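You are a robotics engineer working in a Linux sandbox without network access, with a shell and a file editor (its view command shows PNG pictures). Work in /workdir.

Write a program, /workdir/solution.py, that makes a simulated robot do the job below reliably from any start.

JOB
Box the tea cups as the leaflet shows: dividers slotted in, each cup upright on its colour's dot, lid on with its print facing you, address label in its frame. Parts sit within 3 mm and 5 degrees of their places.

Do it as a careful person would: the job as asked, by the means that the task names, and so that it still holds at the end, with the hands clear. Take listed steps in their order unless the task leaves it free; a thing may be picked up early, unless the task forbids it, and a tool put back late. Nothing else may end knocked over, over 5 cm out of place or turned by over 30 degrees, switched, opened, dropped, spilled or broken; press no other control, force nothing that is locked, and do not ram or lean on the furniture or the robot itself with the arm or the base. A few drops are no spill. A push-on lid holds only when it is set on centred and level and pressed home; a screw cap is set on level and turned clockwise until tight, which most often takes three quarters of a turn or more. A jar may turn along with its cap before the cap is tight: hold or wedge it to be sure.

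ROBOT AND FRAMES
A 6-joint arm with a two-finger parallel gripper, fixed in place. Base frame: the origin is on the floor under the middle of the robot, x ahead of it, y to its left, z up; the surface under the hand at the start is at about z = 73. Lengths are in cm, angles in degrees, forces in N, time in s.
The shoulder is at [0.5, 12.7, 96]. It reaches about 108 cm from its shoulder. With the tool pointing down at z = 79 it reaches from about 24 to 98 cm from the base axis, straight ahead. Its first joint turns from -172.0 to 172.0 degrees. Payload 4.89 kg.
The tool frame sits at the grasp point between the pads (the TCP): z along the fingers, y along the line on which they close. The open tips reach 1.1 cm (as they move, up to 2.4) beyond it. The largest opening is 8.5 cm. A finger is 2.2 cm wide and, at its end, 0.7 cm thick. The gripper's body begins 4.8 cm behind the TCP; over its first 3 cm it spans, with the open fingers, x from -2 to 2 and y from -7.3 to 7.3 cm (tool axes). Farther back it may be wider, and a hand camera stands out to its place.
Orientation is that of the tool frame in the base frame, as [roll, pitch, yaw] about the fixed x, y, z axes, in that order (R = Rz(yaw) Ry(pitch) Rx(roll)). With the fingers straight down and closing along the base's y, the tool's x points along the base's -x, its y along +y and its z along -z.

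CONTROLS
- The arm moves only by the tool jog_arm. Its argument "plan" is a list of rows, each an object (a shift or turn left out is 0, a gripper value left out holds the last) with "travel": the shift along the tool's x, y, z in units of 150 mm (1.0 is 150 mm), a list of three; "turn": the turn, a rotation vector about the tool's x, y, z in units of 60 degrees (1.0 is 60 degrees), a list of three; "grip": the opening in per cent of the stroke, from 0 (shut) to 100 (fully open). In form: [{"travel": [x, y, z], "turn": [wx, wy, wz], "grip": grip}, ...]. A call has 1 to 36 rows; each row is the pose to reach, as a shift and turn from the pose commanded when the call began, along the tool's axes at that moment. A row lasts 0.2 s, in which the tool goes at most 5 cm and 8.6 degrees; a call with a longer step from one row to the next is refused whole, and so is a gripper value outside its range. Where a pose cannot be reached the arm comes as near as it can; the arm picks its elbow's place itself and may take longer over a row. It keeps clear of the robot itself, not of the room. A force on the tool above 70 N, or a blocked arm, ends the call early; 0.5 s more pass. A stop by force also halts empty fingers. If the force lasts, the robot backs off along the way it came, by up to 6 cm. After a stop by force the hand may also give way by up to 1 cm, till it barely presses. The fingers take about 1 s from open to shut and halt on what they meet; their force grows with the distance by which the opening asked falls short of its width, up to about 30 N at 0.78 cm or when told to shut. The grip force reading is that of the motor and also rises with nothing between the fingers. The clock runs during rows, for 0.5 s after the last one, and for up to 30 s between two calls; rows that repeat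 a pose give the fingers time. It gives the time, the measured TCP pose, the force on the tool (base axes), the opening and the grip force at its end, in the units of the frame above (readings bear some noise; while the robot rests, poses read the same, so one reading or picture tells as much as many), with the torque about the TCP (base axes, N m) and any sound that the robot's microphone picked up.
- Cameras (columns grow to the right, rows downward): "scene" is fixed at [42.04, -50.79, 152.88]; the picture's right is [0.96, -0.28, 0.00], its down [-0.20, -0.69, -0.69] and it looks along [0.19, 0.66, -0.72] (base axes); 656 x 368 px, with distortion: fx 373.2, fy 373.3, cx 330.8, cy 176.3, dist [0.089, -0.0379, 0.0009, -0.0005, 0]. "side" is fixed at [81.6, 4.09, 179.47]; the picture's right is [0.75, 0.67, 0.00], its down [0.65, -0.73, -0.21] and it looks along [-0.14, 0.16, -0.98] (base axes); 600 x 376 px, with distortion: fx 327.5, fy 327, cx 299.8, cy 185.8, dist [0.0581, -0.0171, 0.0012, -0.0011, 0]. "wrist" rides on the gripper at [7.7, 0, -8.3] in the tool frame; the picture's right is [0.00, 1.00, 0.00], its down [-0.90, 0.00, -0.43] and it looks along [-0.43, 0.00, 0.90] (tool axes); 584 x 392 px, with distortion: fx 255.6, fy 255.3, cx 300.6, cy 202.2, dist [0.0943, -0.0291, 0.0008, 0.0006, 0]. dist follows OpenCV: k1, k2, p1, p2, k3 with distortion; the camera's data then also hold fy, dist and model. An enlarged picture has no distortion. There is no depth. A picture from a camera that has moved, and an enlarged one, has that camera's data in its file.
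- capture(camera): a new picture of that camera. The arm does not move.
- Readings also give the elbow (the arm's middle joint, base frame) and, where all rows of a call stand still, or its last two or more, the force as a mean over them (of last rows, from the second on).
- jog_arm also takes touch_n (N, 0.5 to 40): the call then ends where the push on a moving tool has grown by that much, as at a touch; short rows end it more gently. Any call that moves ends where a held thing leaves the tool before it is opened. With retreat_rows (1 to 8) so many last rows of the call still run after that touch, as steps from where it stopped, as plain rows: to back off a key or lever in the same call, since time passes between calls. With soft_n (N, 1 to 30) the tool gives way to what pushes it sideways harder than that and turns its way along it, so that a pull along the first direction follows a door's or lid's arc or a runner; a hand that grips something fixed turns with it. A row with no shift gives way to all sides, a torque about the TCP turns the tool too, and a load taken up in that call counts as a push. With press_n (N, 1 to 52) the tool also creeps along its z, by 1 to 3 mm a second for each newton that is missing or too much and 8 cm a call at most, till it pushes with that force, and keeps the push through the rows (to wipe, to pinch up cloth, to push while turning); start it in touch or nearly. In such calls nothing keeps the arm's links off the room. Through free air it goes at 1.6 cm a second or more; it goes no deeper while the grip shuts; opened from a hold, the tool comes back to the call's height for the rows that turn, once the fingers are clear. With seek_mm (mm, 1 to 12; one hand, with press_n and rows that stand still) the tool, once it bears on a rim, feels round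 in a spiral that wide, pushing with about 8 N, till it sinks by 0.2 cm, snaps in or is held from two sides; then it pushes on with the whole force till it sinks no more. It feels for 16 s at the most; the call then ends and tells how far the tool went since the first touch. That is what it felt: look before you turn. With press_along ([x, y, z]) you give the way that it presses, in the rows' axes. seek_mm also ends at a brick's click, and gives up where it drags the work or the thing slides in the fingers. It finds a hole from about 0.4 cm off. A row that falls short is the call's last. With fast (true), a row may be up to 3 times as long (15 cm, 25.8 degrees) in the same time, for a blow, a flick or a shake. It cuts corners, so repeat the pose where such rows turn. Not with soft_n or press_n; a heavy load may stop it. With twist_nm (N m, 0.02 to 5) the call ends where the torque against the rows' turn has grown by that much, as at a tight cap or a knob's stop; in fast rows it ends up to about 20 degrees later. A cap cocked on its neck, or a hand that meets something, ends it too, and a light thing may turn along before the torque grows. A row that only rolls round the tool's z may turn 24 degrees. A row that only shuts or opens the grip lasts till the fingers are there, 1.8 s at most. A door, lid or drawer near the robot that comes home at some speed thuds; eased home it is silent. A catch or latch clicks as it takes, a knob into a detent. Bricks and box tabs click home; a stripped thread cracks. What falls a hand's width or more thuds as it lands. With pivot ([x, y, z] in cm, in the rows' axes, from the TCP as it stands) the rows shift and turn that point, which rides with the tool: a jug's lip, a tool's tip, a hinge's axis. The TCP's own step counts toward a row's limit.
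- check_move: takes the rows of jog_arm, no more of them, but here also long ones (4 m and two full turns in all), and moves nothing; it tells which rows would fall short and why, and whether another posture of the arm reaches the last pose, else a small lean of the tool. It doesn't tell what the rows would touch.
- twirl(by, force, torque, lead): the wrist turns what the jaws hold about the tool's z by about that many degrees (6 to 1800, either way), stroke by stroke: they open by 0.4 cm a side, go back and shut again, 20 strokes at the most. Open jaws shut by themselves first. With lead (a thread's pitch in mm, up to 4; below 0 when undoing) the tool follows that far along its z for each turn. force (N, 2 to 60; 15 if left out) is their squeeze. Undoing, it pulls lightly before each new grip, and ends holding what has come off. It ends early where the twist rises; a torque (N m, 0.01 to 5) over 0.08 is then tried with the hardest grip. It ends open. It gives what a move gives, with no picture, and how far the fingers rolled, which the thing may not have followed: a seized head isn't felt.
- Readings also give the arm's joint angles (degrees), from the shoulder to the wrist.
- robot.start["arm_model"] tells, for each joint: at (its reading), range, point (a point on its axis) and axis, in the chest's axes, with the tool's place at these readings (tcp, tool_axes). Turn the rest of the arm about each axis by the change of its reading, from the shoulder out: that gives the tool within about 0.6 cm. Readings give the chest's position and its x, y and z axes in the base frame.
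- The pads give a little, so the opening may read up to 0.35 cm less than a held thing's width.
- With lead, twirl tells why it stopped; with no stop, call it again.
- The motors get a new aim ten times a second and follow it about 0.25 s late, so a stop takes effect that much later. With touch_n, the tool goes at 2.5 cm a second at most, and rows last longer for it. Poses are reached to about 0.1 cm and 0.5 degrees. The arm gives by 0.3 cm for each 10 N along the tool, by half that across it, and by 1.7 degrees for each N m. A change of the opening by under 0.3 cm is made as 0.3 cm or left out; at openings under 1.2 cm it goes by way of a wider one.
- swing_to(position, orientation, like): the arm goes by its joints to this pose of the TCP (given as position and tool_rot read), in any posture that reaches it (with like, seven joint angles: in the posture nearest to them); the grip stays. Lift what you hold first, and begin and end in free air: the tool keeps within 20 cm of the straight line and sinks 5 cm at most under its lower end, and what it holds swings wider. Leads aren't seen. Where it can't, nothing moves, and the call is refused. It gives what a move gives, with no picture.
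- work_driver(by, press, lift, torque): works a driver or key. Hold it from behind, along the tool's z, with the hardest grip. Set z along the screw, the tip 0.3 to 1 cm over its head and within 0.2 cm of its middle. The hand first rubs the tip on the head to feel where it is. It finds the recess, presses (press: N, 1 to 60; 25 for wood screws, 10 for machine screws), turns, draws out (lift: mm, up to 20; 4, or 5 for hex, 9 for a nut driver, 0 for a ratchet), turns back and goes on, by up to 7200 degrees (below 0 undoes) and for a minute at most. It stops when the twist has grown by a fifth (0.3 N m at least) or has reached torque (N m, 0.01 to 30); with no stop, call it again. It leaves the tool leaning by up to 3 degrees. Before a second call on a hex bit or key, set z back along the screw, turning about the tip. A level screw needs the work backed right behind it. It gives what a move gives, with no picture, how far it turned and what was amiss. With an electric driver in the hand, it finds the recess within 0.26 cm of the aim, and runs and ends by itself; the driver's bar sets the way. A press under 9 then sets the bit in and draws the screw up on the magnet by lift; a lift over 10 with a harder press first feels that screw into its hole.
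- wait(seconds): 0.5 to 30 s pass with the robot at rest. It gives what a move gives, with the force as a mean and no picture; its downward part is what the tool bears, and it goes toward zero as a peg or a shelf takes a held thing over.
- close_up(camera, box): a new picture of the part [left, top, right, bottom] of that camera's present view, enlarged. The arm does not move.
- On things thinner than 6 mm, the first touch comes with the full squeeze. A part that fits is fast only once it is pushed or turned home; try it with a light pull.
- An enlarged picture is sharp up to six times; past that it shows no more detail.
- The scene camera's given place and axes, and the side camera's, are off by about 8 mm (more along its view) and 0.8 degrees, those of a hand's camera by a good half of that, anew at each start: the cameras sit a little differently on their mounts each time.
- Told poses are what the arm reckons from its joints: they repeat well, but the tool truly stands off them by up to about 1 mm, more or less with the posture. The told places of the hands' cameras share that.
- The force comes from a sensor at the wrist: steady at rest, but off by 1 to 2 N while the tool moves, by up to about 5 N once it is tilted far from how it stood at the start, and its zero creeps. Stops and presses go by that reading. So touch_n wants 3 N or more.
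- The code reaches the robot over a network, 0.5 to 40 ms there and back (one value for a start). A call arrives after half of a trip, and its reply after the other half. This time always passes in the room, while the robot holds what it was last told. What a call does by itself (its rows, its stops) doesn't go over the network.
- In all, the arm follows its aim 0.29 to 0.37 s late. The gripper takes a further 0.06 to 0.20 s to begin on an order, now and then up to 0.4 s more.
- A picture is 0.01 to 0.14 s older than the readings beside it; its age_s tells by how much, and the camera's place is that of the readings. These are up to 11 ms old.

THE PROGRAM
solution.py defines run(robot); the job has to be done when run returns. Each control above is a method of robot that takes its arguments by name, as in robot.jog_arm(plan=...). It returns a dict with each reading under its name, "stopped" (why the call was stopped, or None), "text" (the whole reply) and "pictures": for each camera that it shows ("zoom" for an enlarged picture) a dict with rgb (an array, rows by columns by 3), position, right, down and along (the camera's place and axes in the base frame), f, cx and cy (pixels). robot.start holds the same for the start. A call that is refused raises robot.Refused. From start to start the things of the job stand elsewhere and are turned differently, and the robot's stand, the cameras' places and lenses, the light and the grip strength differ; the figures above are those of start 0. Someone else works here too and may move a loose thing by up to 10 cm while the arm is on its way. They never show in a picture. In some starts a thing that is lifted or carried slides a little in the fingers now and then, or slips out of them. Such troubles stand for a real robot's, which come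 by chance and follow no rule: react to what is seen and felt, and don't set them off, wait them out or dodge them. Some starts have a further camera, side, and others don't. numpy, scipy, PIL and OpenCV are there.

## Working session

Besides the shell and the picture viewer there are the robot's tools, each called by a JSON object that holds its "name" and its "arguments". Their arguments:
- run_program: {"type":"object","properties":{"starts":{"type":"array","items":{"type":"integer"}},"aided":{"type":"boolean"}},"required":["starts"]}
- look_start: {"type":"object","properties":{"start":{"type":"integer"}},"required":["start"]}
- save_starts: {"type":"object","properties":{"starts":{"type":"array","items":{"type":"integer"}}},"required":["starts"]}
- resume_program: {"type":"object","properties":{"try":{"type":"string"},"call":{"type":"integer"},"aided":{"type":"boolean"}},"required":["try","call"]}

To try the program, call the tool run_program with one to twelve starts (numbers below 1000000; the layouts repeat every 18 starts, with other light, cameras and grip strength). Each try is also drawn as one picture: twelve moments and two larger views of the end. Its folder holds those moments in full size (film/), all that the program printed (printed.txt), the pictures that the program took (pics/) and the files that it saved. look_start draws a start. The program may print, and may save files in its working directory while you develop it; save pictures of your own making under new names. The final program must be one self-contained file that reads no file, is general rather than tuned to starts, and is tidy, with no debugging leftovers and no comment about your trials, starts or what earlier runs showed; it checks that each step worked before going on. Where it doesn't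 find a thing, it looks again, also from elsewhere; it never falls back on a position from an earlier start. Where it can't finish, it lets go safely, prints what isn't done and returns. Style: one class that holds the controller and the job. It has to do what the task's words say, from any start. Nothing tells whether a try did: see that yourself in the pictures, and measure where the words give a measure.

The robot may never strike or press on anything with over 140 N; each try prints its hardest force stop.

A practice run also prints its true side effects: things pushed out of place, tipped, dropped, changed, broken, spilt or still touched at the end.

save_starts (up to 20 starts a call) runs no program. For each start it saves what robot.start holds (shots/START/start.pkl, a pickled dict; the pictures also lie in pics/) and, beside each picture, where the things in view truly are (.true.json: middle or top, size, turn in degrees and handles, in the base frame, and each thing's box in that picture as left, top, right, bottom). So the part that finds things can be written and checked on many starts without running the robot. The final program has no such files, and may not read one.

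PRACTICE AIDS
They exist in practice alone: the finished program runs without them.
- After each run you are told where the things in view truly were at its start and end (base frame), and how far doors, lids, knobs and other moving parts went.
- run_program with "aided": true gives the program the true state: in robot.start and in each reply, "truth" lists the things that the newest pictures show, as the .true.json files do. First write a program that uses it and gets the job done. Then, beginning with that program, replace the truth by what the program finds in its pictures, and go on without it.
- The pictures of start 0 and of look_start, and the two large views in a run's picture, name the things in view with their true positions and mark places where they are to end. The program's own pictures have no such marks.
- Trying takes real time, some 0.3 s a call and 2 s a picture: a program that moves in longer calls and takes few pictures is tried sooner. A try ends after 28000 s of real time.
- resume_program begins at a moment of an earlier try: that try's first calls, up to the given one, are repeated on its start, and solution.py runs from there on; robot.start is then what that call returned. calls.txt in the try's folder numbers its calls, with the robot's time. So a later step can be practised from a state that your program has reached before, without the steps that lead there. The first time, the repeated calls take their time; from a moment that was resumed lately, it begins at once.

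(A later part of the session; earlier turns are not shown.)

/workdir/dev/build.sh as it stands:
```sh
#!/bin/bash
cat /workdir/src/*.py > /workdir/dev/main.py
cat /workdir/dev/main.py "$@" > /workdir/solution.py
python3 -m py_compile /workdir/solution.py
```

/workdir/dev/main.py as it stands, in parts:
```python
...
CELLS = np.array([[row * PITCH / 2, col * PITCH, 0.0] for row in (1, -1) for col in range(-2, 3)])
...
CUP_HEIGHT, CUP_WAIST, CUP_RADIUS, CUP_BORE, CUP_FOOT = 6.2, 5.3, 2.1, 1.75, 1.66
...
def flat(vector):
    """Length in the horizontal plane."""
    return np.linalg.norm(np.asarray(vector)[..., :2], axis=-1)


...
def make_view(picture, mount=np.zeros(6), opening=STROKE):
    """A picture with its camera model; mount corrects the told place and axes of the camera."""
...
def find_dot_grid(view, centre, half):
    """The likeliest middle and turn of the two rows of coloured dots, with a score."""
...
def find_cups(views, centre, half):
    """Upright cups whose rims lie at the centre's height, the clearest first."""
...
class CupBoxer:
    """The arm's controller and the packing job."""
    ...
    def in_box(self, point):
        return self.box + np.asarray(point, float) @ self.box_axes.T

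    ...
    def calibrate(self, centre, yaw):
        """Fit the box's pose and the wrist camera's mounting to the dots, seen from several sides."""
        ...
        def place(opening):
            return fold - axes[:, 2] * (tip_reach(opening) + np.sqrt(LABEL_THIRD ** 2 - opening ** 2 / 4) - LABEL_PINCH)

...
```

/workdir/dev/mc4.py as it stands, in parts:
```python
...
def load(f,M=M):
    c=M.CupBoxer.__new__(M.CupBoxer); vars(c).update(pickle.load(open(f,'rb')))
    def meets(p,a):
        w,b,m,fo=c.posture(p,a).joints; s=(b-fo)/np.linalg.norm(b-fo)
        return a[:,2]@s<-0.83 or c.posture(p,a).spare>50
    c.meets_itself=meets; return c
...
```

{"name": "resume_program", "arguments": {"try": "103_start1020", "call": 413, "aided": true}}

```text
start 1020: the program ran to its end; ended at 918 s after 4 calls; force stops 0; side effects: none; picture: runs/106_start1020/film.png
truly, at the start (base frame, cm): long divider middle [70.0, 28.0, 75.5], turned -90.0 degrees; short divider middle [82.5, -2.0, 75.5], turned -90.0 degrees; short divider middle [87.0, -2.0, 75.5], turned -90.0 degrees; short divider middle [91.5, -2.0, 75.5], turned -90.0 degrees; short divider middle [96.0, -2.0, 75.5], turned -90.0 degrees; blue tea cup middle [76.9, 20.2, 76.1], turned -165.0 degrees; green tea cup middle [76.2, 51.7, 76.1], turned 70.0 degrees; yellow tea cup middle [63.0, 55.9, 76.1], turned 158.0 degrees; red tea cup middle [62.8, 43.3, 76.1], turned -25.0 degrees; white tea cup middle [65.5, 33.1, 76.1], turned 45.0 degrees; yellow tea cup middle [89.7, 42.5, 76.1], turned 167.0 degrees; red tea cup middle [70.5, 58.5, 76.1], turned 92.0 degrees; white tea cup middle [78.1, 59.5, 76.1], turned 177.0 degrees; blue tea cup middle [90.5, 57.2, 76.1],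 turned 50.0 degrees; green tea cup middle [69.8, 52.3, 76.1], turned 7.0 degrees; gift box lid middle [72.1, 0.2, 77.8], turned -94.0 degrees
truly, at the end (base frame, cm): gift box lid middle [87.5, 22.1, 79.0], turned -90.0 degrees; white address label middle [87.5, 13.6, 81.0], turned -90.0 degrees; gift box middle [87.5, 22.1, 75.6], turned -90.0 degrees; cup set leaflet middle [108.3, 22.2, 86.3], turned -90.0 degrees
{'name': 'gift box lid', 'centre': [87.5, 22.1, 79.0], 'size': [26.6, 11.9, 9.6], 'yaw': -90.0, 'tilt': 0, 'foot_top_z': [74.2, 83.8]}
{'name': 'white address label', 'centre': [87.5, 13.6, 81.0], 'size': [7.4, 5.0, 0.0], 'yaw': -90.0, 'tilt': 0, 'foot_top_z': [81.0, 81.0]}
{'name': 'gift box', 'centre': [87.5, 22.1, 75.6], 'size': [26.6, 11.9, 5.2], 'yaw': -90.0, 'tilt': 0, 'foot_top_z': [73.0, 78.2]}
{'name': 'gift box lid', 'centre': [87.5, 22.1, 79.0], 'size': [26.6, 11.9, 9.6], 'yaw': -90.0, 'tilt': 0, 'foot_top_z': [74.2, 83.8]}
{'name': 'white address label', 'centre': [87.5, 13.6, 81.0], 'size': [7.4, 5.0, 0.0], 'yaw': -90.0, 'tilt': 0, 'foot_top_z': [81.0, 81.0]}
{'name': 'gift box', 'centre': [87.5, 22.1, 75.6], 'size': [26.6, 11.9, 5.2], 'yaw': -90.0, 'tilt': 0, 'foot_top_z': [73.0, 78.2]}
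{'name': 'gift box lid', 'centre': [87.5, 22.1, 79.0], 'size': [26.6, 11.9, 9.6], 'yaw': -90.0, 'tilt': 0, 'foot_top_z': [74.2, 83.8]}
{'name': 'white address label', 'centre': [87.5, 13.6, 81.0], 'size': [7.4, 5.0, 0.0], 'yaw': -90.0, 'tilt': 0, 'foot_top_z': [81.0, 81.0]}
{'name': 'gift box', 'centre': [87.5, 22.1, 75.6], 'size': [26.6, 11.9, 5.2], 'yaw': -90.0, 'tilt': 0, 'foot_top_z': [73.0, 78.2]}
```

```bash
cd /workdir && dev/build.sh && md5sum solution.py dev/solution_103.py && cat > dev/k3.py <<'E'
import sys,glob,json
sys.path.insert(0,'/workdir/dev')
import numpy as np, cv2
import main as M
from main import *
def pic(j):
    p=json.load(open(j)); p['rgb']=cv2.imread(j[:-5]+'.png')[:,:,::-1].copy(); return p
for d in sorted(glob.glob('/workdir/runs/%s_*'%sys.argv[1])):
    js=[j for j in sorted(glob.glob(d+'/pics/*_wrist.json')) if not j.endswith('000_wrist.json')]
    job=CupBoxer.__new__(CupBoxer); job.balance=np.ones(3)
    v=make_view(pic(js[0])); a=v.axes[:,2]; c=v.place+a*(74.3-v.place[2])/a[2]
    s,c,yaw=find_dot_grid(v,c,25)
    it=iter(js[1:]); job.look_at=lambda *a,**k: make_view(pic(next(it)))
    if not job.calibrate(c,yaw): print(d,'no calibration'); continue
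    last={}
    for j in js[18:]:
        p=json.load(open(j)); pos=np.array(p['position'])
        if abs(pos[2]-job.box[2]-19.3)>1.2: continue
        v=make_view(pic(j),job.mount); v.rgb/=job.balance
        tcp=pos-np.array([p['down'],p['along']]).T@[-0.903*7.7+0.429*8.3,-0.429*7.7-0.903*8.3]
        k=int(np.argmin(flat(job.in_box(CELLS)-tcp))); rim=job.in_box(CELLS[k]+Z*CUP_HEIGHT)
        if flat(rim-tcp)>1.2: continue
        cups=[c for c in find_cups([v],rim,5) if flat(c.place-rim)<1]
        if cups: last[k]=(cups[0].place-rim)[:2]*10
    print(d[-4:],job.box.round(2),' '.join('%d:%.1f,%.1f'%(k,*last[k]) for k in sorted(last)),'| max %.1f'%max(np.hypot(*e) for e in last.values()))
E
python3 dev/k3.py 103
```

```text
606b131f8587b837b8341104ff5565e8  solution.py
606b131f8587b837b8341104ff5565e8  dev/solution_103.py
1012 [82.49 17.01 74.23] 0:0.6,0.5 1:0.1,-0.0 2:-0.2,0.2 3:0.3,1.0 4:-0.9,0.0 5:0.2,0.5 6:0.6,1.3 7:-0.4,0.1 8:0.6,0.7 9:-0.6,1.1 | max 1.4
1013 [67.5  26.98 74.25] 0:0.7,0.3 1:-1.0,1.4 2:-0.2,-0.4 3:0.6,-0.3 4:-0.4,0.6 5:-0.5,1.0 6:-0.9,0.6 7:-0.0,0.4 8:-0.3,0.5 9:-0.4,0.3 | max 1.7
1014 [67.54 12.03 74.28] 0:0.0,0.1 1:-0.7,0.0 2:-0.4,0.7 3:0.2,0.4 4:0.3,0.2 5:-0.1,1.0 6:-0.3,1.2 7:-0.8,0.6 8:0.5,0.4 9:0.0,0.4 | max 1.2
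1015 [72.49 21.95 74.25] 0:0.3,0.5 1:-0.3,-0.3 2:-0.3,0.1 3:-1.4,-0.1 4:0.2,0.1 5:0.2,-0.5 6:0.4,-0.1 7:-0.2,-0.1 8:-0.4,0.2 9:-0.2,-0.4 | max 1.4
1016 [87.48  7.05 74.28] 0:0.2,0.7 1:0.3,0.1 2:-0.5,0.4 3:0.4,0.2 4:-0.7,0.3 5:-0.6,1.1 6:-0.4,1.0 7:0.2,1.0 8:-0.3,0.0 9:-0.0,0.9 | max 1.3
1017 [72.57 16.93 74.24] 0:-0.7,-0.6 1:-0.3,-0.9 2:-1.2,0.2 3:-0.5,0.6 4:-0.8,0.2 5:-1.3,-0.3 6:-0.7,0.4 7:-0.5,-0.1 8:0.2,-0.2 9:-1.2,-0.1 | max 1.3
1018 [82.54 17.   74.24] 0:-2.0,0.9 1:-0.0,1.0 2:0.3,0.8 3:0.2,0.8 4:-0.1,0.4 5:-0.1,0.4 6:1.2,0.5 7:-0.1,1.1 8:-0.3,0.9 9:0.2,0.6 | max 2.2
1019 [77.5  17.02 74.27] 0:0.1,0.1 1:0.3,-0.9 2:0.1,-0.2 3:-0.0,0.2 4:-0.9,1.0 5:-0.6,1.0 6:0.6,0.5 7:-0.5,0.0 8:0.3,0.2 9:-0.6,0.1 | max 1.4
1020 [87.52 22.11 74.28] 0:0.4,0.2 1:-0.4,0.0 2:-0.7,0.5 3:0.2,0.6 4:-0.7,-0.7 5:-0.3,-1.1 6:0.0,0.7 7:0.4,0.3 8:-0.0,0.3 9:-1.1,1.2 | max 1.7
1021 [77.45 27.03 74.22] 0:-0.1,0.5 1:-0.5,-0.2 2:-0.1,-0.0 3:-0.6,0.1 4:0.2,0.5 5:0.1,0.2 6:-0.6,0.9 7:-0.4,1.2 8:-0.3,0.4 9:-0.4,0.8 | max 1.3
1022 [82.52 21.91 74.31] 0:-0.1,0.1 1:-0.2,1.2 2:1.2,0.3 3:0.3,0.3 4:-0.1,0.7 5:-0.4,0.6 6:-0.2,0.4 7:1.0,0.4 8:-0.5,0.7 9:0.1,0.5 | max 1.3
1023 [82.43 17.01 74.33] 0:0.1,-0.5 1:-0.3,0.0 2:0.4,0.0 3:0.3,0.7 4:0.0,-0.7 5:-0.9,0.3 6:0.3,-0.1 7:0.6,-0.9 8:-0.8,0.6 9:-0.4,0.8 | max 1.1
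```

```bash
cd /workdir && cmp solution.py runs/103_start1023/solution.py && echo "same file as in the final batch"; grep -nE "open\(|pickle|truth|imread|imwrite|/workdir|exec\(" solution.py || echo "no file access, no aids"; grep -c "^class " solution.py; grep -h "Trying" runs/103_*/printed.txt | sort | uniq -c
```

```text
same file as in the final batch
no file access, no aids
2
      1 Trying again: a blue cup is not where it was seen.
      1 Trying again: a blue cup slipped out of the fingers.
      1 Trying again: a divider slipped out of the fingers.
      2 Trying again: a green cup is not where it was seen.
      1 Trying again: a green cup slipped out of the fingers.
      1 Trying again: a red cup is not where it was seen.
      1 Trying again: a red cup slipped out of the fingers.
      1 Trying again: a white cup is not where it was seen.
```

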